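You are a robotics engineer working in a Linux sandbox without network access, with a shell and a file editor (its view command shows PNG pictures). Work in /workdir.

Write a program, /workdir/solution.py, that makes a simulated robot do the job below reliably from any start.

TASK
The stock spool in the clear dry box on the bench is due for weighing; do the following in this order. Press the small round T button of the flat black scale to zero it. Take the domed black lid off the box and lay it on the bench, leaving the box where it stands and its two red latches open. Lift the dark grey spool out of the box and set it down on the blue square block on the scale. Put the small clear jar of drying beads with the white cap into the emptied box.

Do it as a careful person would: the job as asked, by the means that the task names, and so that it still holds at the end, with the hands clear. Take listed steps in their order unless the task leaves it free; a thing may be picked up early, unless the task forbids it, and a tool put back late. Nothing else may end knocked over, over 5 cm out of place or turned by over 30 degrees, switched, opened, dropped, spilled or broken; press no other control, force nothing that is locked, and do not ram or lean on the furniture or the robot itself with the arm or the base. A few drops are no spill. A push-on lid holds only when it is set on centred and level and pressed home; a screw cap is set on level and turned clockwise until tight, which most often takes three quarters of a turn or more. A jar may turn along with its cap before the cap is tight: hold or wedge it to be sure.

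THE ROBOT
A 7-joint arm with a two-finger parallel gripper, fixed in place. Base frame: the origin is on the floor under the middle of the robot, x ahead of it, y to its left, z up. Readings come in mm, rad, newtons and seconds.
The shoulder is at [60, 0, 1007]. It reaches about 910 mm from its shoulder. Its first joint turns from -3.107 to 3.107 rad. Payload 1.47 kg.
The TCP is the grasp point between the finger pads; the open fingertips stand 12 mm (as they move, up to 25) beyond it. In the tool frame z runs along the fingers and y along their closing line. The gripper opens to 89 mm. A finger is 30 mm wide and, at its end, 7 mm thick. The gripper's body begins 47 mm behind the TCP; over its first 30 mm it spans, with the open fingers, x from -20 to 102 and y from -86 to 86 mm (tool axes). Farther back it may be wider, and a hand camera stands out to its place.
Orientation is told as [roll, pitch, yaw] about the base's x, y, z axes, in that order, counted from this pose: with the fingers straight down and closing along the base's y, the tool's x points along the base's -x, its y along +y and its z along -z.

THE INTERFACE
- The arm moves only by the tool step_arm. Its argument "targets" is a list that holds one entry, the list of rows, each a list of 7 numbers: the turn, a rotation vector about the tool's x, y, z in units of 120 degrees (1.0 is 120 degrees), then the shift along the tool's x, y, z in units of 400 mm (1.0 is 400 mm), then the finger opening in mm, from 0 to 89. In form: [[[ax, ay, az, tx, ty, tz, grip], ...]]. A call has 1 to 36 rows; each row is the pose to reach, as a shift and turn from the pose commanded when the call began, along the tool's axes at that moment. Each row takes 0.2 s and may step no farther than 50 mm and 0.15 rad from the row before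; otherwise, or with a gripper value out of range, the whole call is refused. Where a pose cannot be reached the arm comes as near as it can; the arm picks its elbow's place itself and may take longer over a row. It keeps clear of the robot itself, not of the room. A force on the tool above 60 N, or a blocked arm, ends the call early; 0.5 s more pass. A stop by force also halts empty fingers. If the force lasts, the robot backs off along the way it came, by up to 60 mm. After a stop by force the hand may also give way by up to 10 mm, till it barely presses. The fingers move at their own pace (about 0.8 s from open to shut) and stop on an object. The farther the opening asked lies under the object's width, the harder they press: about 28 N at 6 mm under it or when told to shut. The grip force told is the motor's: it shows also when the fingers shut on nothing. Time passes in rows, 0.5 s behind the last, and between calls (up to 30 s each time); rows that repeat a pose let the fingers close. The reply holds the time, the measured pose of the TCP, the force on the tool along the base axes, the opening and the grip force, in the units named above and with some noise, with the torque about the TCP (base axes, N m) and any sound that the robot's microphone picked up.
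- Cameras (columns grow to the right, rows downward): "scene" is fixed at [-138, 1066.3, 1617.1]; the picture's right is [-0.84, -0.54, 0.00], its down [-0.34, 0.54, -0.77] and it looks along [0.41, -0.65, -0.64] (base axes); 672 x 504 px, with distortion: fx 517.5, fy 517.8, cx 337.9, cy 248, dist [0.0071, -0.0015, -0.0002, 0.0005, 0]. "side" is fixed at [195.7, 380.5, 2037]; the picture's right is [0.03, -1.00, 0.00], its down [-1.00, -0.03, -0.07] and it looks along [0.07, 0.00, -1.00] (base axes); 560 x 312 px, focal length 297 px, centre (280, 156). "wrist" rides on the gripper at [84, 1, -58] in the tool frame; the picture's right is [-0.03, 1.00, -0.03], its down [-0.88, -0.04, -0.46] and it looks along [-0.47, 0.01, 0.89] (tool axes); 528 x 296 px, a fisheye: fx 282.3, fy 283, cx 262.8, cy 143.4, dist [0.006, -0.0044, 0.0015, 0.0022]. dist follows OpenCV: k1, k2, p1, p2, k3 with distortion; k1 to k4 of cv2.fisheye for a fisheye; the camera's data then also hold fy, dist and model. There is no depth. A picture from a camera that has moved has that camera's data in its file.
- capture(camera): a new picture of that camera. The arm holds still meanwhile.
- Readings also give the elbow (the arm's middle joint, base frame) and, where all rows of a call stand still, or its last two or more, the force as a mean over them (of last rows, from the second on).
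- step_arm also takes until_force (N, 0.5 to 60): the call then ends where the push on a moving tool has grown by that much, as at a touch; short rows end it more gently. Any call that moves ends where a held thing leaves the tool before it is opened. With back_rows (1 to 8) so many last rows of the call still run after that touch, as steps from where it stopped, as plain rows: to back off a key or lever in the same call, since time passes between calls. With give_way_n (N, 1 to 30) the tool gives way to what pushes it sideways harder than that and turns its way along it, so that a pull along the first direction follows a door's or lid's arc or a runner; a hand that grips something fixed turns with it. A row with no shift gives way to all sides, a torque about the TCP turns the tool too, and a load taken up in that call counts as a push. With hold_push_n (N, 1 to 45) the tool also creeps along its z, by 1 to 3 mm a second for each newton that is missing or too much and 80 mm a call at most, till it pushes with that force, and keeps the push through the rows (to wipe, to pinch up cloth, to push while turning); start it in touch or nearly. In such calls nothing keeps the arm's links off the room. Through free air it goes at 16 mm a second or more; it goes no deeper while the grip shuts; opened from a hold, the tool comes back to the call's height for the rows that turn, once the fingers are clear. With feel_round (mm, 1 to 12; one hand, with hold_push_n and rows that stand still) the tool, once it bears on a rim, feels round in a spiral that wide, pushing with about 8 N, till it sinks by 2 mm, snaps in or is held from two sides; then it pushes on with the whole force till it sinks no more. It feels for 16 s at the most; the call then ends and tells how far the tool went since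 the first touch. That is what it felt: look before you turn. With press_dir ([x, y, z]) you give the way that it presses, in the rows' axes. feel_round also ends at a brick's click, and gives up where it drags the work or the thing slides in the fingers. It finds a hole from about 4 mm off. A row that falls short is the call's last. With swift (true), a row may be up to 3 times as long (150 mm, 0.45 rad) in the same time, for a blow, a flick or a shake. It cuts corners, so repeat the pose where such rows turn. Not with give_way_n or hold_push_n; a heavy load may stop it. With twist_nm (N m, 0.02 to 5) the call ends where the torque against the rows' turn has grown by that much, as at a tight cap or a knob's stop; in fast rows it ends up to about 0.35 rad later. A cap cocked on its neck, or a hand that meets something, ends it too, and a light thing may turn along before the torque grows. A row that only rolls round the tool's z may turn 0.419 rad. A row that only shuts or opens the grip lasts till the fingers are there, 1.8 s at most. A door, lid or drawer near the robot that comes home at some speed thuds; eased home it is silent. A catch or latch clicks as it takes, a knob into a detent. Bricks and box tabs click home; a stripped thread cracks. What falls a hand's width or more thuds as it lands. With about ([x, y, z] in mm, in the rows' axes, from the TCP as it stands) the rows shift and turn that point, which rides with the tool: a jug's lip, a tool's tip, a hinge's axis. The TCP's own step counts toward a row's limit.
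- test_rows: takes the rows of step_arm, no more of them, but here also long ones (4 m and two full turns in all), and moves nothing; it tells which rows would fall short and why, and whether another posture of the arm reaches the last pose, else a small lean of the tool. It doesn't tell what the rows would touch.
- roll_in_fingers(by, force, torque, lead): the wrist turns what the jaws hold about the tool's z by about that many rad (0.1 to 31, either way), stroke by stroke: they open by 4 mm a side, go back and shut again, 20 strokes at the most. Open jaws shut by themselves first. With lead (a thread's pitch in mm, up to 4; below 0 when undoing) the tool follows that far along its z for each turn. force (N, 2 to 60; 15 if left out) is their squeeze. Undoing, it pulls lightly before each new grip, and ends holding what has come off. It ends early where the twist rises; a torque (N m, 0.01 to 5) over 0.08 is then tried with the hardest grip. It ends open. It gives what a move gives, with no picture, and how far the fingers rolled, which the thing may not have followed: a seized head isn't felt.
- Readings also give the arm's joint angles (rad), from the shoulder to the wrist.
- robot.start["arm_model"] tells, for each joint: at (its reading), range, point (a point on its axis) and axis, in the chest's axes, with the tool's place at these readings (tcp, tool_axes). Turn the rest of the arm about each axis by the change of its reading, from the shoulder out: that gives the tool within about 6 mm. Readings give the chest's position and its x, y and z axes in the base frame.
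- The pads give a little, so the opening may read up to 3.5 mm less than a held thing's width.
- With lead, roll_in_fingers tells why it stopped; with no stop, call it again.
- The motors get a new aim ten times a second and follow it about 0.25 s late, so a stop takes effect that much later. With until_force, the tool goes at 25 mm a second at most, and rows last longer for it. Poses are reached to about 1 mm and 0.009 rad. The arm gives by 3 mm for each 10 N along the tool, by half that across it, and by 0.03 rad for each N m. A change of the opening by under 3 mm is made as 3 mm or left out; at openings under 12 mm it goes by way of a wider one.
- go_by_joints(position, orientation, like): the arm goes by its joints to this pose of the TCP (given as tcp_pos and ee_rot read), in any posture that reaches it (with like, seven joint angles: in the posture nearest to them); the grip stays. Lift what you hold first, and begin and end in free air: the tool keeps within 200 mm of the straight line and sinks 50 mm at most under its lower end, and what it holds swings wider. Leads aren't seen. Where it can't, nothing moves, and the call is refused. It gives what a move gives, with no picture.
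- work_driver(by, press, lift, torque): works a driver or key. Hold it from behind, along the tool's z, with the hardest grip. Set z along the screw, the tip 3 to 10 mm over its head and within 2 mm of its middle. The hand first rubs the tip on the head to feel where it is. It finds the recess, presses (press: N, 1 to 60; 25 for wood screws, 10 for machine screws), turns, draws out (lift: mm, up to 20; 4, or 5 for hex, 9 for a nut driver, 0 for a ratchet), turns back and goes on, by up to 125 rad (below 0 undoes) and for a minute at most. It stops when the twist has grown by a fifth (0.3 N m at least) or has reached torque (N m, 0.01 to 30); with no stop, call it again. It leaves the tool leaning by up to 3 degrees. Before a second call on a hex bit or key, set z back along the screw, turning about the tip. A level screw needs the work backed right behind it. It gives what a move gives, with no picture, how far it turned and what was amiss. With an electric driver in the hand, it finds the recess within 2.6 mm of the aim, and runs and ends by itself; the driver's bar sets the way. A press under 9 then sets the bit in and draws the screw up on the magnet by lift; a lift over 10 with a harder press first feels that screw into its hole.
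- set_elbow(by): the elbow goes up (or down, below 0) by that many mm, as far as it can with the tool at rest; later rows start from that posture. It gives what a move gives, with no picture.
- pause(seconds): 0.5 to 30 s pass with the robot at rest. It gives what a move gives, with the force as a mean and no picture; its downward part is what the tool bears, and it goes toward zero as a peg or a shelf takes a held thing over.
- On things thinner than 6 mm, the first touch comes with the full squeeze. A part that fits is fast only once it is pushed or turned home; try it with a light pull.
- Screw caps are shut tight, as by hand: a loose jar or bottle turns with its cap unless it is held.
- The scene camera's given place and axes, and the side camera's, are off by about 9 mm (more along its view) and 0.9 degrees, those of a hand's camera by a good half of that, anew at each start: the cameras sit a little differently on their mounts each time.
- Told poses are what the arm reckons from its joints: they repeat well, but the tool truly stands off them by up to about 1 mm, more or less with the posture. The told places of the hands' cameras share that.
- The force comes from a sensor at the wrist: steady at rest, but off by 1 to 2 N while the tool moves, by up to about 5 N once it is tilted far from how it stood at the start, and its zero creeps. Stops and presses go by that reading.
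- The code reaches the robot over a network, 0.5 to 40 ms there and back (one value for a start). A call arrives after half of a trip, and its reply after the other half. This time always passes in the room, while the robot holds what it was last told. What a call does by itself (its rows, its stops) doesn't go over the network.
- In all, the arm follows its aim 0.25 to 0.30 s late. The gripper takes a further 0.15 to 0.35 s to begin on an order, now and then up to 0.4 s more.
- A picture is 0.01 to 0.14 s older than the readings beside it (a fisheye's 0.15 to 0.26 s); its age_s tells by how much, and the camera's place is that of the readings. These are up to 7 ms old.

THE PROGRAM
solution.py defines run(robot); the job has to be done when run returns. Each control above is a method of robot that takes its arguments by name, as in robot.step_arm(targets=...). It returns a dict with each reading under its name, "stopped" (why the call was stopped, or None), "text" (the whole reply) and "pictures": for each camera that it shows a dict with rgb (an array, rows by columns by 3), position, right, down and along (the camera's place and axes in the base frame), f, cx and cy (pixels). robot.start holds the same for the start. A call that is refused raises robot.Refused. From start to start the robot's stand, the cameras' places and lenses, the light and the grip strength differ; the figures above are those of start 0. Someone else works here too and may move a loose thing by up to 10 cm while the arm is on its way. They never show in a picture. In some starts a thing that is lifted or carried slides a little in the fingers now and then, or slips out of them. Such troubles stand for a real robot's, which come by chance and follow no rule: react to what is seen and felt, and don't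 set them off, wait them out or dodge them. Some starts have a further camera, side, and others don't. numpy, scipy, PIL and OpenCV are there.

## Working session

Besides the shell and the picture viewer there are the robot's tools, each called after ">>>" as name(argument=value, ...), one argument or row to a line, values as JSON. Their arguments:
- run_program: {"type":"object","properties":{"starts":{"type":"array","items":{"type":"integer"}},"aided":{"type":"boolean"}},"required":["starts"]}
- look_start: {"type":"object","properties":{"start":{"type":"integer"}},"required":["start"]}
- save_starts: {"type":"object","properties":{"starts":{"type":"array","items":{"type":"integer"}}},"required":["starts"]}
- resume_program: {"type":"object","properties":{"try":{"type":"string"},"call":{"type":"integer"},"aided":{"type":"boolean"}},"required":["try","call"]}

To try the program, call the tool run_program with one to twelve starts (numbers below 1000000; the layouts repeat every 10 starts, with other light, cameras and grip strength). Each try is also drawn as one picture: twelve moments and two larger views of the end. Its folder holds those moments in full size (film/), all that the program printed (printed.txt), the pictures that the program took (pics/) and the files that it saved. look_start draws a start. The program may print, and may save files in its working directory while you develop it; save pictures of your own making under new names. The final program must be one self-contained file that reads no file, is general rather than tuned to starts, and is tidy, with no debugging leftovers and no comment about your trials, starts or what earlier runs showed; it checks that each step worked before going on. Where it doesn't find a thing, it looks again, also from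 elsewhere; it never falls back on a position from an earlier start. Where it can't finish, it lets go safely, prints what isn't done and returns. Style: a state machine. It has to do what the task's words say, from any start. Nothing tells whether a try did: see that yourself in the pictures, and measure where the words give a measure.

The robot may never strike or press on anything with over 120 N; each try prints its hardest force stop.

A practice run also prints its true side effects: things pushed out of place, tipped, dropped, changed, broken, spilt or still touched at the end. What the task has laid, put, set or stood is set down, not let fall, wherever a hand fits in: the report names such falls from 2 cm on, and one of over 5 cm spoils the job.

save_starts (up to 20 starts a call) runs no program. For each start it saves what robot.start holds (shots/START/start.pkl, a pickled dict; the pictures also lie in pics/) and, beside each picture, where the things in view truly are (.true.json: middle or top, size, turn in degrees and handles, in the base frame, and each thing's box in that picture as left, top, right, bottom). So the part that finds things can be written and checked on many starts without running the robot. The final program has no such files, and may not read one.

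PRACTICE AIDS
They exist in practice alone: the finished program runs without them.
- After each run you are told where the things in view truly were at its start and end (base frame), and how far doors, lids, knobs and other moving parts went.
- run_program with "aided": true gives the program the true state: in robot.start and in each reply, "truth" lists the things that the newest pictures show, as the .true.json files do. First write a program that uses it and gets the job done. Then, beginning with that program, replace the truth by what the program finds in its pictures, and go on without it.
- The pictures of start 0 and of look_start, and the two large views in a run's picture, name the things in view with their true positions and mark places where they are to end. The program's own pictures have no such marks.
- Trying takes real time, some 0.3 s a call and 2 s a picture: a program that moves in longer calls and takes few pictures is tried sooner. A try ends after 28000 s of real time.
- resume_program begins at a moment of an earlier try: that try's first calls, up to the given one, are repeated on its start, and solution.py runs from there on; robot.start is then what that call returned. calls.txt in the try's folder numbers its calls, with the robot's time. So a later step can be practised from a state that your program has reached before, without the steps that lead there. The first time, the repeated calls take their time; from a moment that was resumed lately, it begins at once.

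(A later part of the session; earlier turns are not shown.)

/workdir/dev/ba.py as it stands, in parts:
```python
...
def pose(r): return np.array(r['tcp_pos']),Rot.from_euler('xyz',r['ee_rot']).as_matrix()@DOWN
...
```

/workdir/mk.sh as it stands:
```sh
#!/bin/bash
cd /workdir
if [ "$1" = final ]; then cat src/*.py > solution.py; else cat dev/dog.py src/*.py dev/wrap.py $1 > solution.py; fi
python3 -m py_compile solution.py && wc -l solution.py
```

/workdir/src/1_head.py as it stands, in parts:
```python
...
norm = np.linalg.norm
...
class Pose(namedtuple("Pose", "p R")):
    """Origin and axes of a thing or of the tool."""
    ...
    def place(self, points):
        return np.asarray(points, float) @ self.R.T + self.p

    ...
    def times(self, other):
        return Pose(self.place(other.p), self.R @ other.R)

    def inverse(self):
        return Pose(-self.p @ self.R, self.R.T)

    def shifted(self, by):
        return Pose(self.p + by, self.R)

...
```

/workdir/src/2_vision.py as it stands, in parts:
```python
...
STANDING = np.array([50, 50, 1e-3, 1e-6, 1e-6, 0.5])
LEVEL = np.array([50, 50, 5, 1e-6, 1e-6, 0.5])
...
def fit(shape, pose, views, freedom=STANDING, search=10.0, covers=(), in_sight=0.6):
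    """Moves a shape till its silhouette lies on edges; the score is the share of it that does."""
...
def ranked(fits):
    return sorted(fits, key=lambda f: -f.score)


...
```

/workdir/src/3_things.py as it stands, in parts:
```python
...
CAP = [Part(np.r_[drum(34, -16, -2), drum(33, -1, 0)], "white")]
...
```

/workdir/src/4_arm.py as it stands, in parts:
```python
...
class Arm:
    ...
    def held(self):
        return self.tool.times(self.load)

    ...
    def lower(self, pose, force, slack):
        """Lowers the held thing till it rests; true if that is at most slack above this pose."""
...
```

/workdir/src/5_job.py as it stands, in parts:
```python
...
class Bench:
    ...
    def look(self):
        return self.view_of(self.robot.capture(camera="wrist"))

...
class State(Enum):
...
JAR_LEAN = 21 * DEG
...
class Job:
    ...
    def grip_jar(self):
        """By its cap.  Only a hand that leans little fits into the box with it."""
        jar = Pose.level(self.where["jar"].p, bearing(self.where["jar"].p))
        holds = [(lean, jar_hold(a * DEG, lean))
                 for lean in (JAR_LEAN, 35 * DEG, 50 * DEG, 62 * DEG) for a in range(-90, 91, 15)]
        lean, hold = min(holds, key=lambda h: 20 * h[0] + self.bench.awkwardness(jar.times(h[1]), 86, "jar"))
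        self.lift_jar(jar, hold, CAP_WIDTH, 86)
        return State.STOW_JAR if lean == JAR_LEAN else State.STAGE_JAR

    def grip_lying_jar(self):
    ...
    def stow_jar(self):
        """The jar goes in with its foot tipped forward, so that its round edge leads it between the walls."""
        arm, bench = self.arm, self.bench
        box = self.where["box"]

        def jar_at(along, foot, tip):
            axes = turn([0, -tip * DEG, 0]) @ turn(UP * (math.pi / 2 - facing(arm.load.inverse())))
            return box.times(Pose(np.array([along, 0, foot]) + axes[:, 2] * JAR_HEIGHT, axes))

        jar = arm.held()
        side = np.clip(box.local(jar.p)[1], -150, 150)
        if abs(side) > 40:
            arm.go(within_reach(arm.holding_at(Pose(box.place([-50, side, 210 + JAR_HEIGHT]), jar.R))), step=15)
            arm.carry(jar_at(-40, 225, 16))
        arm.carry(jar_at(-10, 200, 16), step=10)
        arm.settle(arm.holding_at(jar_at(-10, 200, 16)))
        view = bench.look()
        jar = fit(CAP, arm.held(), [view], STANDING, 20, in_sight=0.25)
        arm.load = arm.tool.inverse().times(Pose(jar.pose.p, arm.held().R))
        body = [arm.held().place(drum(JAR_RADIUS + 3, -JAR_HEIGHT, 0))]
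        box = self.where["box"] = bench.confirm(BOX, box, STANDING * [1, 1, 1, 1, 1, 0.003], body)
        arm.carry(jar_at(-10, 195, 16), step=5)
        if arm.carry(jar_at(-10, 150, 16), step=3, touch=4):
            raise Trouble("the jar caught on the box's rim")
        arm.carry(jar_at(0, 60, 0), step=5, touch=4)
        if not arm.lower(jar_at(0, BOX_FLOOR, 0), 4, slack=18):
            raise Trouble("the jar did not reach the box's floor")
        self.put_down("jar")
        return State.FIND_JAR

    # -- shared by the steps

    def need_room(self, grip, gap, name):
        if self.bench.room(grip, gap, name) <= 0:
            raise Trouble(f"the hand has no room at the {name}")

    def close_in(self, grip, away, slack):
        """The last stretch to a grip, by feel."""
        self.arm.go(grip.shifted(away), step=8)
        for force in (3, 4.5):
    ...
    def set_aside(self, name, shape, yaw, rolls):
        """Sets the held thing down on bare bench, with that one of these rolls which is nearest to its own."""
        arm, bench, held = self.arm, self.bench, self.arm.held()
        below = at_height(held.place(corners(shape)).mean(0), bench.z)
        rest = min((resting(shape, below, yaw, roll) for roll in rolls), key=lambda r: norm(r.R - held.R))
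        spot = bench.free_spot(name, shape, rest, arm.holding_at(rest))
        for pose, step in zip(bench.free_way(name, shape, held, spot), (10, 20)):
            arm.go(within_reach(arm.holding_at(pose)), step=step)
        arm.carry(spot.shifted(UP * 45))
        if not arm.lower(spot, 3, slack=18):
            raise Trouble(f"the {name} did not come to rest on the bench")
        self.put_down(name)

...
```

```bash
cd /workdir && cat src/4_arm.py && cat dev/ed.py
```

```text
# ------------------------------------------------------------------ the arm

SHOULDER = np.array([60.0, 0.0, 1007.0])
EASY_REACH = 630


class Trouble(Exception):
    """A step did not go as it should."""


class Slipped(Trouble):
    """The held thing is no longer in the fingers."""


def bearing(p):
    return heading(p - SHOULDER)


def facing(tool):
    return heading(tool.R[:, 1]) + math.pi / 2


def twist(tool):
    """How far the hand is turned from facing away from the shoulder."""
    return wrap(facing(tool) - bearing(tool.p))


def stretch(tool):
    """How far the wrist is from the shoulder with the tool in this pose."""
    d = tool.local(SHOULDER) + [0, 0, 247]
    return math.hypot(d[2], norm(d[:2]) - 76)


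def within_reach(tool):
    """The pose, drawn toward the robot as far as it has to be."""
    poses = [tool.shifted(-toward(bearing(tool.p)) * d) for d in range(0, 300, 4)]
    return next((pose for pose in poses if stretch(pose) <= EASY_REACH), poses[-1])


def hand_points(gap):
    """Points on the outside of fingers, camera and wrist at this opening, in the tool's axes."""
    sections = ((-20, (-15, 15), 24 + gap / 2), (-47, (-20, 20), 38 + gap / 2), (-77, (-25, 25), 35 + gap / 2),
                (-50, (60, 105), 25), (-110, (-42, 0, 42), 42), (-160, (-45, 0, 45), 45),
                (-210, (-50, 0, 50), 50), (-260, (-50, 0, 50), 50))
    return np.array([(x, y, z) for z, xs, half in sections for x in xs for y in np.linspace(-half, half, 7)])


def tips_at(point, axes, gap):
    """The tool pose that has the fingertips at this point."""
    return Pose(point - axes[:, 2] * fingertip(gap), axes)


class Arm:
    """Moves in the base frame, and keeps track of what the fingers hold."""

    def __init__(self, robot):
        self.robot = robot
        self.load = self.load_width = self.last_held = None
        self.read(robot.start)
        self.grip = min(89.0, round(self.gap))

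    def read(self, reply):
        axes = Rotation.from_euler("xyz", reply["ee_rot"]).as_matrix() @ np.diag([-1.0, 1.0, -1.0])
        self.tool = Pose(np.array(reply["tcp_pos"], float), axes)
        self.gap, self.joints, self.reply = reply["finger_gap"], reply["joint angles"], reply
        if self.load and ("left the tool" in (reply["stopped"] or "") or self.gap < self.load_width - 6):
            self.last_held, self.load = self.held(), None
            raise Slipped("it slipped out of the fingers")

    def wait(self, seconds):
        self.read(self.robot.pause(seconds=seconds))

    def go(self, goal, grip=None, step=40.0, hold=0, touch=None, exact=True):
        """A straight move.  With touch, it ends at that force and tells whether it did."""
        self.grip = self.grip if grip is None else grip
        options = {"until_force": float(touch)} if touch else {}
        for _ in range(12):
            shift, spin = self.tool.local(goal.p), turn_of(self.tool.R.T @ goal.R)
            count = max(1, math.ceil(norm(shift) / step), math.ceil(norm(spin) / min(0.14, step / 220)))
            shares = np.minimum(np.arange(1, count + hold + 1) / count, 1)[:36]
            rows = np.c_[np.outer(shares, np.r_[spin / (120 * DEG), shift / 400]), 0 * shares + self.grip]
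            reply = self.robot.step_arm(targets=[rows.tolist()], **options)
            self.read(reply)
            if reply["stopped"] and not touch:
                raise Trouble("the arm was stopped: " + reply["stopped"])
            if reply["stopped"]:
                return True
            short = any("out of reach" in key for key in reply)
            if short and exact and norm(goal.p - self.tool.p) > 6:
                raise Trouble("a pose was out of reach")
            if short or count + hold <= 36:
                break
        return False

    def settle(self, goal, exact=True):
        """Takes up what a long move left over, and lets the camera's picture catch up."""
        self.go(goal, step=10, hold=1, exact=exact)

    def swing_to(self, goal, grip=None, step=40.0):
        """A move that goes round the robot rather than past it, and never winds the wrist up."""
        begin, arc = self.tool, bearing(goal.p) - bearing(self.tool.p)
        yaw = arc + twist(goal) - twist(begin)
        lean = turn_of(begin.R.T @ turn(-UP * yaw) @ goal.R)
        legs = math.ceil(max(abs(arc) / (45 * DEG), abs(yaw) / (120 * DEG), 1))
        for share in np.arange(1, legs) / legs:
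            p = (1 - share) * (begin.p - SHOULDER) + share * turn(-UP * arc) @ (goal.p - SHOULDER)
            axes = turn(UP * share * yaw) @ begin.R @ turn(share * lean)
            self.go(Pose(SHOULDER + turn(UP * share * arc) @ p, axes), grip, step, exact=False)
        self.go(goal, grip, step, exact=False)

    def wound_up(self):
        """Whether the elbow has swung far to one side or the wrist has flipped over."""
        return abs(self.joints[2]) > 0.9 or abs(self.joints[4]) > 1.8

    def unwind(self):
        """Brings the elbow back into the upright plane through shoulder and hand."""
        like = [bearing(self.tool.p), -0.5, 0.0, 1.9, 0.0, 1.1, 0.0]
        self.read(self.robot.go_by_joints(position=self.reply["tcp_pos"], orientation=self.reply["ee_rot"], like=like))

    def rise(self, z):
        """Straight up to this height, then nearer to the robot if the reach runs out."""
        for height in (min(z, self.tool.p[2] + 60), z):
            if height > self.tool.p[2] + 10:
                self.go(within_reach(Pose(at_height(self.tool.p, height), self.tool.R)), step=25, exact=False)

    def take(self, thing, width):
        """Shuts the fingers on a thing at that pose, and checks that they hold its width."""
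        opening = self.grip
        self.go(self.tool, grip=max(0, width - 16), hold=3)
        if abs(self.gap - width) > 5:
            self.go(self.tool, grip=opening, hold=2)
            raise Trouble("the fingers did not shut on it")
        self.load, self.load_width = self.tool.inverse().times(thing), self.gap

    def release(self):
        self.load = None
        self.go(self.tool, grip=min(89, self.load_width + 13), hold=3)
        self.go(self.tool.shifted(UP * 30), step=8)

    def held(self):
        return self.tool.times(self.load)

    def holding_at(self, pose):
        """The tool pose that has the held thing at this pose."""
        return pose.times(self.load.inverse())

    def carry(self, pose, step=20.0, touch=None):
        return self.go(self.holding_at(pose), step=step, touch=touch)

    def lower(self, pose, force, slack):
        """Lowers the held thing till it rests; true if that is at most slack above this pose."""
        below = pose.shifted(-UP * (8 + 0.3 * force))
        for extra in (0, 1, 2):
            if not self.carry(below, step=2.5, touch=force + extra):
                return False
            if self.held().p[2] < pose.p[2] + slack:
                return True
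        return False

import glob
def rep(a,b,n=1):
    hits=[(f,open(f).read()) for f in sorted(glob.glob('/workdir/src/*.py'))]; hits=[(f,s) for f,s in hits if a in s]
    assert sum(s.count(a) for f,s in hits)==n,(sum(s.count(a) for f,s in hits),a)
    for f,s in hits: open(f,'w').write(s.replace(a,b))
def between(a,z,b):
    hits=[(f,open(f).read()) for f in sorted(glob.glob('/workdir/src/*.py'))]; hits=[(f,s) for f,s in hits if a in s]
    assert len(hits)==1 and hits[0][1].count(a)==1,a
    f,s=hits[0]; i=s.index(a); j=s.index(z,i+1) if z else len(s); open(f,'w').write(s[:i]+b+s[j:])
```

```bash
cd /workdir && sed -n 296,325p src/5_job.py; cat src/1_head.py; grep -n "^def \|^class \|^[A-Z_]* = " src/2_vision.py src/3_things.py
```

```text
        scale = self.where["scale"]
        for elsewhere in (False, True):
            self.arm.wait(2.5)
            view = self.bench.look_at(scale.place(DISPLAY), 230, scale.yaw) if elsewhere else self.bench.look()
            if reads_zero(view, fit(SCALE, scale, [view]).pose):
                return State.FIND_LID
        return State.PRESS_TARE

    # -- the lid

    def find_lid(self):
        bench = self.bench
        if "lid" not in self.where:
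            self.where["lid"] = bench.locate(THE_BOX)[0].shifted(UP * BOX_RIM)
        lid, _ = bench.seek(THE_LID)
        points = lid.place(corners(LID))
        if points[:, 2].min() < bench.z + 15 and bench.clearance(points, "lid", "latches").min() > 0:
            if "lid" in self.set_down:
                return State.FIND_SPOOL
            if self.visits[State.FIND_LID] == MOST_VISITS:
                print("The lid fell onto the bench and could not be set down anew.")
                return State.FIND_SPOOL
        return State.GRIP_LID if lid.tilt < UPSET else State.GRIP_UPSET_LID

    def grip_lid(self):
        """The dome is too wide for the jaws, so the lid is taken by its filament port.

        Fingers that lie along the dome cover the port's whole length; from the side they cover less.
        """
        def behind(tool):
"""Zero the scale, open the dry box, put its spool on the scale and the jar of beads in the box.

Everything is found with the hand camera.  Lengths are in mm, angles in rad, forces in N.
"""
import itertools
import math
from collections import Counter, namedtuple
from contextlib import suppress
from enum import Enum, auto

import cv2
import numpy as np
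from scipy.optimize import least_squares
from scipy.spatial.transform import Rotation

# ------------------------------------------------------------------ geometry

UP = np.array([0.0, 0.0, 1.0])
DEG = math.pi / 180
norm = np.linalg.norm


def unit(v):
    return v / (norm(v, axis=-1, keepdims=True) + 1e-12)


def flat(v):
    return v * np.array([1.0, 1.0, 0.0])


def at_height(p, z):
    return np.array([p[0], p[1], z])


def heading(v):
    return math.atan2(v[1], v[0])


def toward(angle):
    return np.array([math.cos(angle), math.sin(angle), 0.0])


def wrap(angle):
    return (angle + math.pi) % (2 * math.pi) - math.pi


def turn(vector):
    return Rotation.from_rotvec(vector).as_matrix()


def turn_of(matrix):
    return Rotation.from_matrix(matrix).as_rotvec()


def swing(a, b):
    """The shortest rotation that takes direction a to direction b."""
    axis = np.cross(a, b)
    return turn(unit(axis) * math.atan2(norm(axis), a @ b))


def hand(azimuth, lean=0.0):
    """Tool axes with the camera's side toward azimuth and the fingers leaning out that way."""
    return turn(UP * azimuth) @ turn([0, -lean, 0]) @ np.diag([1.0, -1.0, -1.0])


class Pose(namedtuple("Pose", "p R")):
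    """Origin and axes of a thing or of the tool."""

    @classmethod
    def level(cls, p, yaw=0.0):
        return cls(np.array(p, float), turn(UP * yaw))

    def place(self, points):
        return np.asarray(points, float) @ self.R.T + self.p

    def local(self, points):
        return (points - self.p) @ self.R

    def times(self, other):
        return Pose(self.place(other.p), self.R @ other.R)

    def inverse(self):
        return Pose(-self.p @ self.R, self.R.T)

    def shifted(self, by):
        return Pose(self.p + by, self.R)

    def spun(self, angle):
        return Pose(self.p, self.R @ turn(UP * angle))

    @property
    def yaw(self):
        return heading(self.R[:, 0])

    @property
    def tilt(self):
        return math.acos(np.clip(self.R[2, 2], -1, 1))


def fingertip(gap):
    """How far the fingertips stand beyond the TCP at this opening."""
    return math.sqrt(55 ** 2 - (min(gap, 89) / 2 - 9) ** 2) - 30

src/2_vision.py:4:SHADES = {
src/2_vision.py:16:class View:
src/2_vision.py:98:def sample(image, pixels):
src/2_vision.py:104:def crossing(a, pixels_a, b, pixels_b):
src/2_vision.py:113:def epipolar_error(a, pixels_a, b, pixels_b):
src/2_vision.py:119:def match_views(views):
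src/2_vision.py:141:def main_level(heights):
src/2_vision.py:149:def rough_bench(matches):
src/2_vision.py:156:def calibrate(views, matches):
src/2_vision.py:187:STANDING = np.array([50, 50, 1e-3, 1e-6, 1e-6, 0.5])
src/2_vision.py:188:LEVEL = np.array([50, 50, 5, 1e-6, 1e-6, 0.5])
src/2_vision.py:189:LOOSE = np.array([50, 50, 20, 0.2, 0.2, 0.5])
src/2_vision.py:192:def visible_outlines(view, shape, pose, covers):
src/2_vision.py:213:def edge_offsets(image, pixels, normals, search):
src/2_vision.py:224:def fit(shape, pose, views, freedom=STANDING, search=10.0, covers=(), in_sight=0.6):
src/2_vision.py:256:def patches(view, shade, levels, z, length, width):
src/2_vision.py:273:def ranked(fits):
src/2_vision.py:277:def best_of(fits, least):
src/3_things.py:4:def slab(half_x, half_y, corner, bottom, top):
src/3_things.py:12:def drum(radius, bottom, top):
src/3_things.py:16:def open_latch(side):
src/3_things.py:26:DISPLAY = np.array([-86.0, 0.0, SCALE_TOP])
src/3_things.py:27:BUTTON = np.array([-86.0, -55.0, 21.0])
src/3_things.py:28:SCALE = [Part(slab(109, 84.4, 20, 12, SCALE_TOP), "dark"),
src/3_things.py:30:BLOCK = [Part(slab(55, 55, 13, SCALE_TOP, BLOCK_TOP - 1), "blue")]
src/3_things.py:31:BOX = open_latch(0) + open_latch(math.pi)
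src/3_things.py:34:PORT = np.array([84.5, 0.0, 61.5])
src/3_things.py:35:LID_ROLLS = (0, 180, 102, -102)
src/3_things.py:36:LID = [Part(slab(120.5, 56.5, 22, 0, 5), "dark"),
src/3_things.py:42:SPOOL = [Part(drum(*size)[:, [0, 2, 1]], "dark") for size in ((100, -33, -30), (100, 30, 33), (87, -30, 30))]
src/3_things.py:46:CAP = [Part(np.r_[drum(34, -16, -2), drum(33, -1, 0)], "white")]
src/3_things.py:47:JAR = [Part(drum(JAR_RADIUS, -JAR_HEIGHT, 0), "white")]
src/3_things.py:48:JAR_WITH_ROOM = [Part(drum(JAR_RADIUS, -JAR_HEIGHT, 90), "white")]
src/3_things.py:49:NECK = [Part(drum(30, -JAR_HEIGHT, -20), "white")]
src/3_things.py:52:def bulk(shape, pose):
src/3_things.py:56:def corners(shape):
src/3_things.py:60:def resting(shape, place, yaw, roll=0):
src/3_things.py:67:def facing_away(pose):
src/3_things.py:72:def find_block(view, bench, covers=()):
src/3_things.py:78:def blue_round(picture, point):
src/3_things.py:87:def near_edge_moved(before, after):
src/3_things.py:93:def find_scale(view, bench):
src/3_things.py:107:def find_box(view, bench):
src/3_things.py:121:def blackness(view, covers):
src/3_things.py:130:def dark_guesses(shape, rolls, views, around, covers):
src/3_things.py:153:def find_dark(shape, guesses, views, bench, covers):
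src/3_things.py:167:def cap_guesses(view, z):
src/3_things.py:172:def find_jar(view, bench):
src/3_things.py:176:def upper_arcs(radius, *places):
src/3_things.py:182:def lying_cap_guesses(view, bench):
src/3_things.py:200:def find_jar_any_way_up(view, bench):
src/3_things.py:211:def find_port(view, near):
src/3_things.py:224:def reads_zero(view, scale):
src/3_things.py:241:def bare_bench(views, marks, grid):
```

```bash
cd /workdir && sed -n '/^def fit/,/^def best_of/p' src/2_vision.py; sed -n '/^def best_of/,+12p' src/2_vision.py; sed -n '/^def ranked/,+6p' src/2_vision.py; cat dev/wrap.py dev/dog.py; cat tr.sh ih.sh; ls runs 2>/dev/null | tail -20; ls
```

```text
def fit(shape, pose, views, freedom=STANDING, search=10.0, covers=(), in_sight=0.6):
    """Moves a shape till its silhouette lies on edges; the score is the share of it that does."""
    start, x, score = pose, np.zeros(6), 0.0
    for span in np.r_[search, np.geomspace(search, 3.0, 5), 3.0]:
        slopes, offsets, scores = [], [], []
        for view in views:
            hits, whole = [], 0
            for part, weights, pixels, normals, length in visible_outlines(view, shape, pose, covers):
                whole += length
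                if not len(pixels):
                    continue
                offset, sharp = edge_offsets(view.shade(part.shade), pixels, normals, span)
                points = pose.place(weights @ part.points)
                pull = np.stack([((view.project(points + 0.1 * e) - pixels) * normals).sum(1) / 0.1
                                 for e in np.eye(3)], 1)
                slopes.append(np.c_[pull, np.cross(points - pose.p, pull)][sharp])
                offsets.append(offset[sharp])
                hits.extend(sharp & (abs(offset) < 1.5))
            scores.append(sum(hits) / max(len(hits), in_sight * whole, 15))
        if not offsets:
            return Fit(pose, 0.0)
        slope, offset, score = np.concatenate(slopes) * freedom, np.concatenate(offsets), np.mean(scores)
        step = np.zeros(6)
        for width in (span, span / 2, span / 4, span / 6):
            trust = 1 / (1 + ((offset - slope @ step) / width) ** 2)
            step = np.linalg.solve(slope.T * trust @ slope + 4 * np.eye(6),
                                   slope.T * trust @ offset - 4 * x / freedom)
        x += step * freedom
        pose = Pose(start.p + x[:3], turn(step[3:] * freedom[3:]) @ pose.R)
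    return Fit(pose, float(score))


def patches(view, shade, levels, z, length, width):
    """Patches of a colour which, lying at height z, have a length and width in these ranges."""
    found = []
    for level in levels:
        mask = np.uint8(view.shade(shade) > level) & view.clear()
        for contour in cv2.findContours(mask, cv2.RETR_LIST, cv2.CHAIN_APPROX_NONE)[0]:
            if cv2.contourArea(contour, True) > -12:
                continue
            points = view.on_level(contour[:, 0], z)
            centre, (a, b), angle = cv2.minAreaRect(np.float32(points[:, :2]))
            patch = Patch(at_height(centre, z), (angle + 90 * (b > a)) * DEG, max(a, b), min(a, b))
            if (length[0] < patch.length < length[1] and width[0] < patch.width < width[1]
                    and all(norm(patch.p - other.p) > 0.1 * patch.width for other in found)):
                found.append(patch)
    return found


def ranked(fits):
    return sorted(fits, key=lambda f: -f.score)


def best_of(fits, least):
def best_of(fits, least):
    return next((f.pose for f in ranked(fits) if f.score >= least), None)

def ranked(fits):
    return sorted(fits, key=lambda f: -f.score)


def best_of(fits, least):
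    return next((f.pose for f in ranked(fits) if f.score >= least), None)


# ---- dev wrapper: logging only
import pickle as _pk, traceback as _tb
_run=run; _L=[]; _T={}; _OUT=[]; _S=['']; _J=[]
def _say(*a): _OUT.append(' '.join(str(x) for x in a))
_NAMES={'lid':'rear dry box lid','spool':'filament spool','jar':'desiccant jar','box':'rear dry box','block':'weighing riser','scale':'kitchen scale','latch':'rear dry box left latch'}
class _Rob:
    def __init__(s,r): s._r=r; s.start=r.start; s.Refused=r.Refused; s.n=0; s.last=r.start; s.prev={}
    def __getattr__(s,k):
        def f(**kw):
            r=getattr(s._r,k)(**kw); s.n+=1
            for t in r.get('truth') or []: _T[t['name']+('' if 'centre' in t else ' top')]=t
            if k=='capture': _L.append((_S[0]+':%d'%s.n,kw['camera'],r,s.last)); _say('  ',s.n,'look')
            elif 'tcp_pos' in r:
                s.last=r; ex=''; a=_J[0].arm
                tool=Pose(np.array(r['tcp_pos']),Rotation.from_euler('xyz',r['ee_rot']).as_matrix()@np.diag([-1.,1,-1]))
                for n,full in _NAMES.items():
                    t=_T.get(full)
                    if not t: continue
                    c=np.array(t['centre']); key=np.r_[c,t.get('tilt',0)]
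                    if a.load and n in _S[0]: ex+=f" [{n} in hand {np.round(tool.local(c))} tilt {t['tilt']}]"
                    elif n in s.prev and norm(key-s.prev[n])>1.9: ex+=f" <{n} moved {key[:3]-s.prev[n][:3]} tilt {key[3]}>"
                    elif n in s.prev: continue
                    s.prev[n]=key
                _say('  ',s.n,r['t'],np.round(r['tcp_pos']).astype(int),'st',round(stretch(tool)),'F',r['wrist_force'],'g',r['finger_gap'],'u%g'%kw['until_force'] if 'until_force' in kw else '',(r['stopped'] or '')[11:50],r.get('heard',''),' '.join('OUT OF REACH '+str(r[x])+str(r['joint angles']) for x in r if 'out of reach' in x),ex)
            return r
        return f
def _wrapstate(name):
    g=getattr(Job,name)
    def f(self):
        _J[:]=[self]; _S[0]=name; _say('STATE',name)
        try: return g(self)
        except Exception as e: _say('TROUBLE',name,repr(e)); raise
    setattr(Job,name,f)
for _s in [x.name.lower() for x in State][:-1]+['withdraw']: _wrapstate(_s)
def run(robot):
    P=robot.start.setdefault('pictures',{})
    for c in ('scene','wrist'):
        if c not in P: P[c]=robot.capture(camera=c)['pictures'][c]
    try: _run(_Rob(robot))
    except Exception: _say('CRASH',_tb.format_exc())
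    finally:
        b=_J[0].bench
        _pk.dump(_L,open('log.pkl','wb')); _pk.dump((b.mount_error,b.marks),open('cal.pkl','wb')); open('trace.txt','w').write('\n'.join(_OUT)+'\n')
        print(' | '.join(x[:110] for x in _OUT if x.startswith(('TROUBLE','CRASH'))) or 'smooth')
import threading as _th, os as _os
_t=_th.Timer(1200,lambda:_os._exit(3)); _t.daemon=True; _t.start()
#!/bin/bash
# tr.sh run pattern before max
grep -v ' look$' runs/$1/trace.txt | grep -m${4:-1} -B${3:-3} -A${5:-0} -E "$2" | sed 's/the force on the tool changed b\?y\? *//; s/  */ /g' | cut -c1-260
#!/bin/bash
# in-hand history: ih.sh runprefix thing
for d in runs/$1_*; do echo -n "${d#runs/}: "; grep -E "$2 in hand|TROUBLE" $d/trace.txt | sed -E 's/.* g ([0-9.]+) .*in hand \[([^]]*)\] tilt ([0-9]+).*/\2 t\3 g\1/; s/\. / /g; s/  */ /g; s/TROUBLE ([a-z_]+) .*/!\1/' | tr '\n' '|'; echo; done
040_start1080
041_start71
042_start1080
043_start1080
044_start59
045_start71
046_start120
046_start121
046_start122
046_start123
046_start124
046_start125
046_start126
046_start127
046_start128
046_start129
047_start123
047_start124
047_start126
047_start128
__pycache__
c0.pkl
dev
ih.sh
mk.sh
mont.py
pics
pl.sh
runs
shots
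sol_037.py
sol_046.py
solution.py
src
src_bak_035
src_bak_037
start0
t1.py
t2.py
tl.py
tr.sh
truth.py
v
```

```bash
cd /workdir && grep -v ' look$' runs/047_start128/trace.txt | sed 's/the force on the tool changed b\?y\? *//; s/  */ /g' | cut -c1-200 | awk '/STATE grip_jar/{c++} c>=1' | head -70; sed -n 20,50p src/3_things.py
```

```text
STATE grip_jar
 130 198.3 [ -15 740 1041] st 630 F [0.8, -0.1, 1.0] g 86.0 
 131 200.0 [ -14 739 1037] st 628 F [0.7, -0.1, 0.9] g 85.7 
 133 201.1 [ -15 745 1026] st 629 F [0.6, -0.2, 0.8] g 86.0 
 134 204.1 [-16 757 994] st 630 F [0.6, -0.3, 0.9] g 85.7 u3 
 135 205.8 [-16 757 994] st 630 F [0.9, -0.3, 1.8] g 67.7 
 136 207.6 [ -15 745 1020] st 627 F [0.7, 0.0, 0.9] g 52.0 row 6: the held thing left the tool; th [jar in hand [-28. -0. 93.] tilt 0]
TROUBLE grip_jar Slipped('it slipped out of the fingers')
STATE find_jar
 137 208.9 [ -12 721 1080] st 629 F [0.5, -0.5, 1.0] g 52.0 
 138 210.2 [ -9 685 1144] st 629 F [0.6, -0.6, 0.9] g 52.0 
 139 212.0 [ 180 599 1170] st 533 F [0.0, -0.8, 0.6] g 88.7 
 140 212.9 [ 181 598 1171] st 535 F [0.4, -0.6, 0.9] g 88.7 
 142 215.0 [ -4 694 1127] st 565 F [1.0, -0.5, 0.8] g 88.7 
 143 215.9 [ -4 696 1127] st 564 F [1.1, -0.4, 1.5] g 88.7 
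 145 217.2 [ -8 685 1124] st 543 F [0.9, -0.4, 1.9] g 88.7 
 146 218.1 [ -8 686 1122] st 544 F [0.9, -1.0, 1.3] g 88.7 
STATE grip_jar
 148 220.3 [ -14 731 1041] st 622 F [0.6, 0.0, 0.9] g 86.0 
 149 222.1 [ -14 730 1037] st 619 F [0.6, 0.0, 0.6] g 86.0 
 151 223.1 [ -15 736 1027] st 622 F [0.6, -0.4, 0.8] g 86.0 
 152 226.0 [-16 748 994] st 622 F [0.4, -0.5, 0.9] g 86.0 u3 
 153 228.0 [-16 747 994] st 621 F [0.3, -0.6, 0.9] g 67.7 
 154 229.5 [ -15 748 1018] st 630 F [0.6, -0.4, -1.6] g 65.3 [jar in hand [-31. -1. 83.] tilt 1]
STATE stow_jar
 155 233.1 [ 61 644 1202] st 628 F [0.7, 0.2, -1.4] g 65.3 [jar in hand [-32. 0. 83.] tilt 1]
 156 235.6 [ 162 578 1212] st 577 F [1.1, 0.0, -0.7] g 65.3 [jar in hand [-32. -0. 83.] tilt 16]
 157 237.4 [ 182 600 1187] st 582 F [0.6, -0.2, -0.5] g 65.3 [jar in hand [-32. -1. 84.] tilt 16]
 158 238.3 [ 181 601 1186] st 581 F [0.7, -0.2, -0.8] g 65.3 [jar in hand [-32. -0. 83.] tilt 15]
 161 239.1 [ 183 600 1182] st 577 F [0.5, -0.1, -0.4] g 65.3 [jar in hand [-32. 0. 84.] tilt 16]
 162 240.3 [ 182 600 1182] st 577 F [0.6, 0.3, 0.8] g 65.3 u4 row 3: [jar in hand [-32. 0. 83.] tilt 16]
TROUBLE stow_jar Trouble("the jar caught on the box's rim")
STATE stage_jar
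 163 242.8 [ 184 599 1233] st 611 F [0.8, -0.3, -1.1] g 65.3 [jar in hand [-32. -1. 84.] tilt 16]
 164 245.9 [ 9 612 1235] st 631 F [0.8, -0.5, -1.4] g 65.3 [jar in hand [-33. -1. 83.] tilt 1]
 165 248.7 [ 2 660 1037] st 558 F [0.4, -0.2, -1.1] g 65.3 [jar in hand [-33. -0. 84.] tilt 1]
 166 251.7 [ 3 660 1014] st 549 F [0.5, -0.1, -0.8] g 65.3 u3 row 12: [jar in hand [-32. -0. 84.] tilt 1]
 167 252.8 [ 3 660 1014] st 549 F [0.7, -0.6, 0.8] g 64.9 u4 row 3: [jar in hand [-32. 0. 84.] tilt 1]
 168 254.1 [ 3 660 1013] st 549 F [0.3, -0.4, 0.8] g 64.9 u5 row 4: [jar in hand [-31. -0. 84.] tilt 1]
TROUBLE stage_jar Trouble('the jar did not come to rest on the bench')
STATE stage_jar
 169 255.9 [ 3 660 1037] st 558 F [0.6, -0.4, -1.3] g 64.9 [jar in hand [-32. -0. 84.] tilt 1]
 170 257.2 [ 15 660 1038] st 554 F [0.6, -0.3, -1.1] g 64.9 [jar in hand [-32. -0. 84.] tilt 0]
 171 258.0 [ 15 661 1037] st 554 F [0.7, -0.1, -1.1] g 64.9 [jar in hand [-32. -0. 84.] tilt 1]
 172 261.0 [ 15 661 1013] st 545 F [0.4, -0.3, -1.0] g 64.9 u3 row 12: [jar in hand [-31. 0. 84.] tilt 0]
 173 262.1 [ 15 661 1013] st 545 F [0.5, -0.3, 1.0] g 64.9 u4 row 3: [jar in hand [-32. -0. 85.] tilt 0]
 174 263.4 [ 14 661 1013] st 545 F [0.4, -0.6, 1.5] g 64.9 u5 row 4: [jar in hand [-31. 0. 84.] tilt 0]
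TROUBLE stage_jar Trouble('the jar did not come to rest on the bench')
STATE stage_jar
 175 265.2 [ 14 660 1037] st 554 F [0.6, -0.3, -1.1] g 64.9 [jar in hand [-31. 0. 84.] tilt 0]
 176 266.0 [ 15 661 1037] st 555 F [0.8, -0.1, -1.0] g 64.9 [jar in hand [-31. 0. 84.] tilt 0]
 177 266.7 [ 15 660 1037] st 554 F [0.5, -0.4, -1.2] g 64.9 [jar in hand [-31. -0. 85.] tilt 1]
 178 269.8 [ 15 661 1014] st 544 F [0.6, -0.3, -0.5] g 64.9 u3 row 13: [jar in hand [-32. -1. 84.] tilt 0]
 179 270.9 [ 15 661 1014] st 544 F [0.8, 0.1, 1.1] g 64.3 u4 row 3: [jar in hand [-31. -1. 84.] tilt 0]
 180 272.2 [ 15 662 1013] st 544 F [0.9, 0.0, 1.3] g 64.3 u5 row 4: [jar in hand [-32. -1. 84.] tilt 0]
TROUBLE stage_jar Trouble('the jar did not come to rest on the bench')
STATE stage_jar
 181 274.0 [ 15 662 1037] st 555 F [0.3, 0.1, -0.9] g 64.3 [jar in hand [-32. -0. 84.] tilt 1]
 182 274.7 [ 7 661 1038] st 554 F [0.9, -0.1, -1.1] g 64.3 [jar in hand [-32. -0. 85.] tilt 0]
 183 275.5 [ 4 662 1037] st 557 F [0.8, -0.3, -1.2] g 64.3 [jar in hand [-31. 0. 84.] tilt 1]
 184 278.5 [ 5 662 1014] st 546 F [0.7, -0.6, 0.7] g 64.3 u3 row 12: [jar in hand [-32. -0. 84.] tilt 0]
 185 279.7 [ 5 662 1014] st 547 F [0.8, -0.2, 1.1] g 64.3 u4 row 4: [jar in hand [-31. 0. 84.] tilt 0]
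 186 280.9 [ 4 661 1014] st 546 F [0.7, -0.4, 1.4] g 64.3 u5 row 4: [jar in hand [-32. -0. 84.] tilt 0]
TROUBLE stage_jar Trouble('the jar did not come to rest on the bench')
STATE stage_jar
 187 282.7 [ 4 661 1037] st 556 F [0.6, -0.2, -1.1] g 64.3 [jar in hand [-31. 0. 84.] tilt 0]
 188 283.6 [ 14 663 1036] st 556 F [0.7, -0.1, -1.1] g 64.3 [jar in hand [-31. 0. 85.] tilt 1]
 189 284.4 [ 15 663 1037] st 557 F [0.4, -0.3, -1.1] g 64.3 [jar in hand [-31. 0. 84.] tilt 0]
 190 287.4 [ 14 662 1014] st 545 F [0.7, -0.3, 1.2] g 64.3 u3 row 12: [jar in hand [-31. -0. 85.] tilt 0]
 191 288.6 [ 14 662 1014] st 545 F [0.4, -0.4, 1.4] g 64.3 u4 row 4: [jar in hand [-32. -0. 85.] tilt 0]
              ((-13, 13), (1.8, 5), (25, 38)), ((-24, 24), (-9.5, 1.5), (30.5, 40)))
    return [Part(hinge.place(list(itertools.product(*block))), "red") for block in blocks]


# Scale, block and box have their origins on the bench and x along their length.
SCALE_TOP, BLOCK_TOP, BOX_RIM, BOX_FLOOR = 18, 48, 174, 10
DISPLAY = np.array([-86.0, 0.0, SCALE_TOP])
BUTTON = np.array([-86.0, -55.0, 21.0])
SCALE = [Part(slab(109, 84.4, 20, 12, SCALE_TOP), "dark"),
         Part(slab(12.3, 30.2, 0.1, 0, 0.5) + DISPLAY, "display", 1)]
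BLOCK = [Part(slab(55, 55, 13, SCALE_TOP, BLOCK_TOP - 1), "blue")]
BOX = open_latch(0) + open_latch(math.pi)

# The lid's origin is under the middle of its rim; x points to the filament port on its dome.
PORT = np.array([84.5, 0.0, 61.5])
LID_ROLLS = (0, 180, 102, -102)
LID = [Part(slab(120.5, 56.5, 22, 0, 5), "dark"),
       Part(np.array([(135 * math.sin(a), y, 135 * math.cos(a) - 80)
                      for a in np.linspace(-0.92, 0.92, 25) for y in (-45.5, 45.5)]), "dark")]

# The spool's origin is its middle, and y its axle.
SPOOL_RADIUS, SPOOL_WIDTH, SPOOL_IN_BOX = 100, 66, 108
SPOOL = [Part(drum(*size)[:, [0, 2, 1]], "dark") for size in ((100, -33, -30), (100, 30, 33), (87, -30, 30))]

# The jar's origin is the middle of its cap's top.
JAR_HEIGHT, JAR_RADIUS, CAP_WIDTH = 132, 40, 68
CAP = [Part(np.r_[drum(34, -16, -2), drum(33, -1, 0)], "white")]
JAR = [Part(drum(JAR_RADIUS, -JAR_HEIGHT, 0), "white")]
JAR_WITH_ROOM = [Part(drum(JAR_RADIUS, -JAR_HEIGHT, 90), "white")]
NECK = [Part(drum(30, -JAR_HEIGHT, -20), "white")]
```

```bash
cd /workdir && cp -r src src_bak_046 && cat > /tmp/e.py <<'E'
import sys; sys.path.insert(0,'dev'); from ed import *
rep('''        view = bench.look()
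        jar = fit(CAP, arm.held(), [view], STANDING, 20, in_sight=0.25)
        arm.load = arm.tool.inverse().times(Pose(jar.pose.p, arm.held().R))
''','''        self.follow_sliding_jar()
''')
rep('''    # -- shared by the steps
''','''    def follow_sliding_jar(self):
        """Looks at the cap in the fingers; the grip is trusted unless the cap has clearly left its place."""
        arm, view, jar = self.arm, self.bench.look(), self.arm.held()
        seen = ranked(fit(CAP, jar.shifted(-sunk * jar.R[:, 2]), [view], LEVEL, 14, in_sight=0.25)
                      for sunk in (0, 8, 16))[0].pose
        if norm(seen.p - jar.p) > 6:
            arm.load = arm.tool.inverse().times(Pose(seen.p, jar.R))

    # -- shared by the steps
''')
rep('''        return State.STOW_JAR if lean == JAR_LEAN else State.STAGE_JAR
''','''        by_the_edge = self.arm.gap < self.arm.load_width - 1.2
        return State.STAGE_JAR if lean > JAR_LEAN or by_the_edge else State.STOW_JAR
''')
rep("arm.lower(spot, 3, slack=18)","arm.lower(spot, 3, slack=28)")
E
python3 /tmp/e.py && ./mk.sh && awk 'length>120' src/*.py
```

```text
1457 solution.py
```

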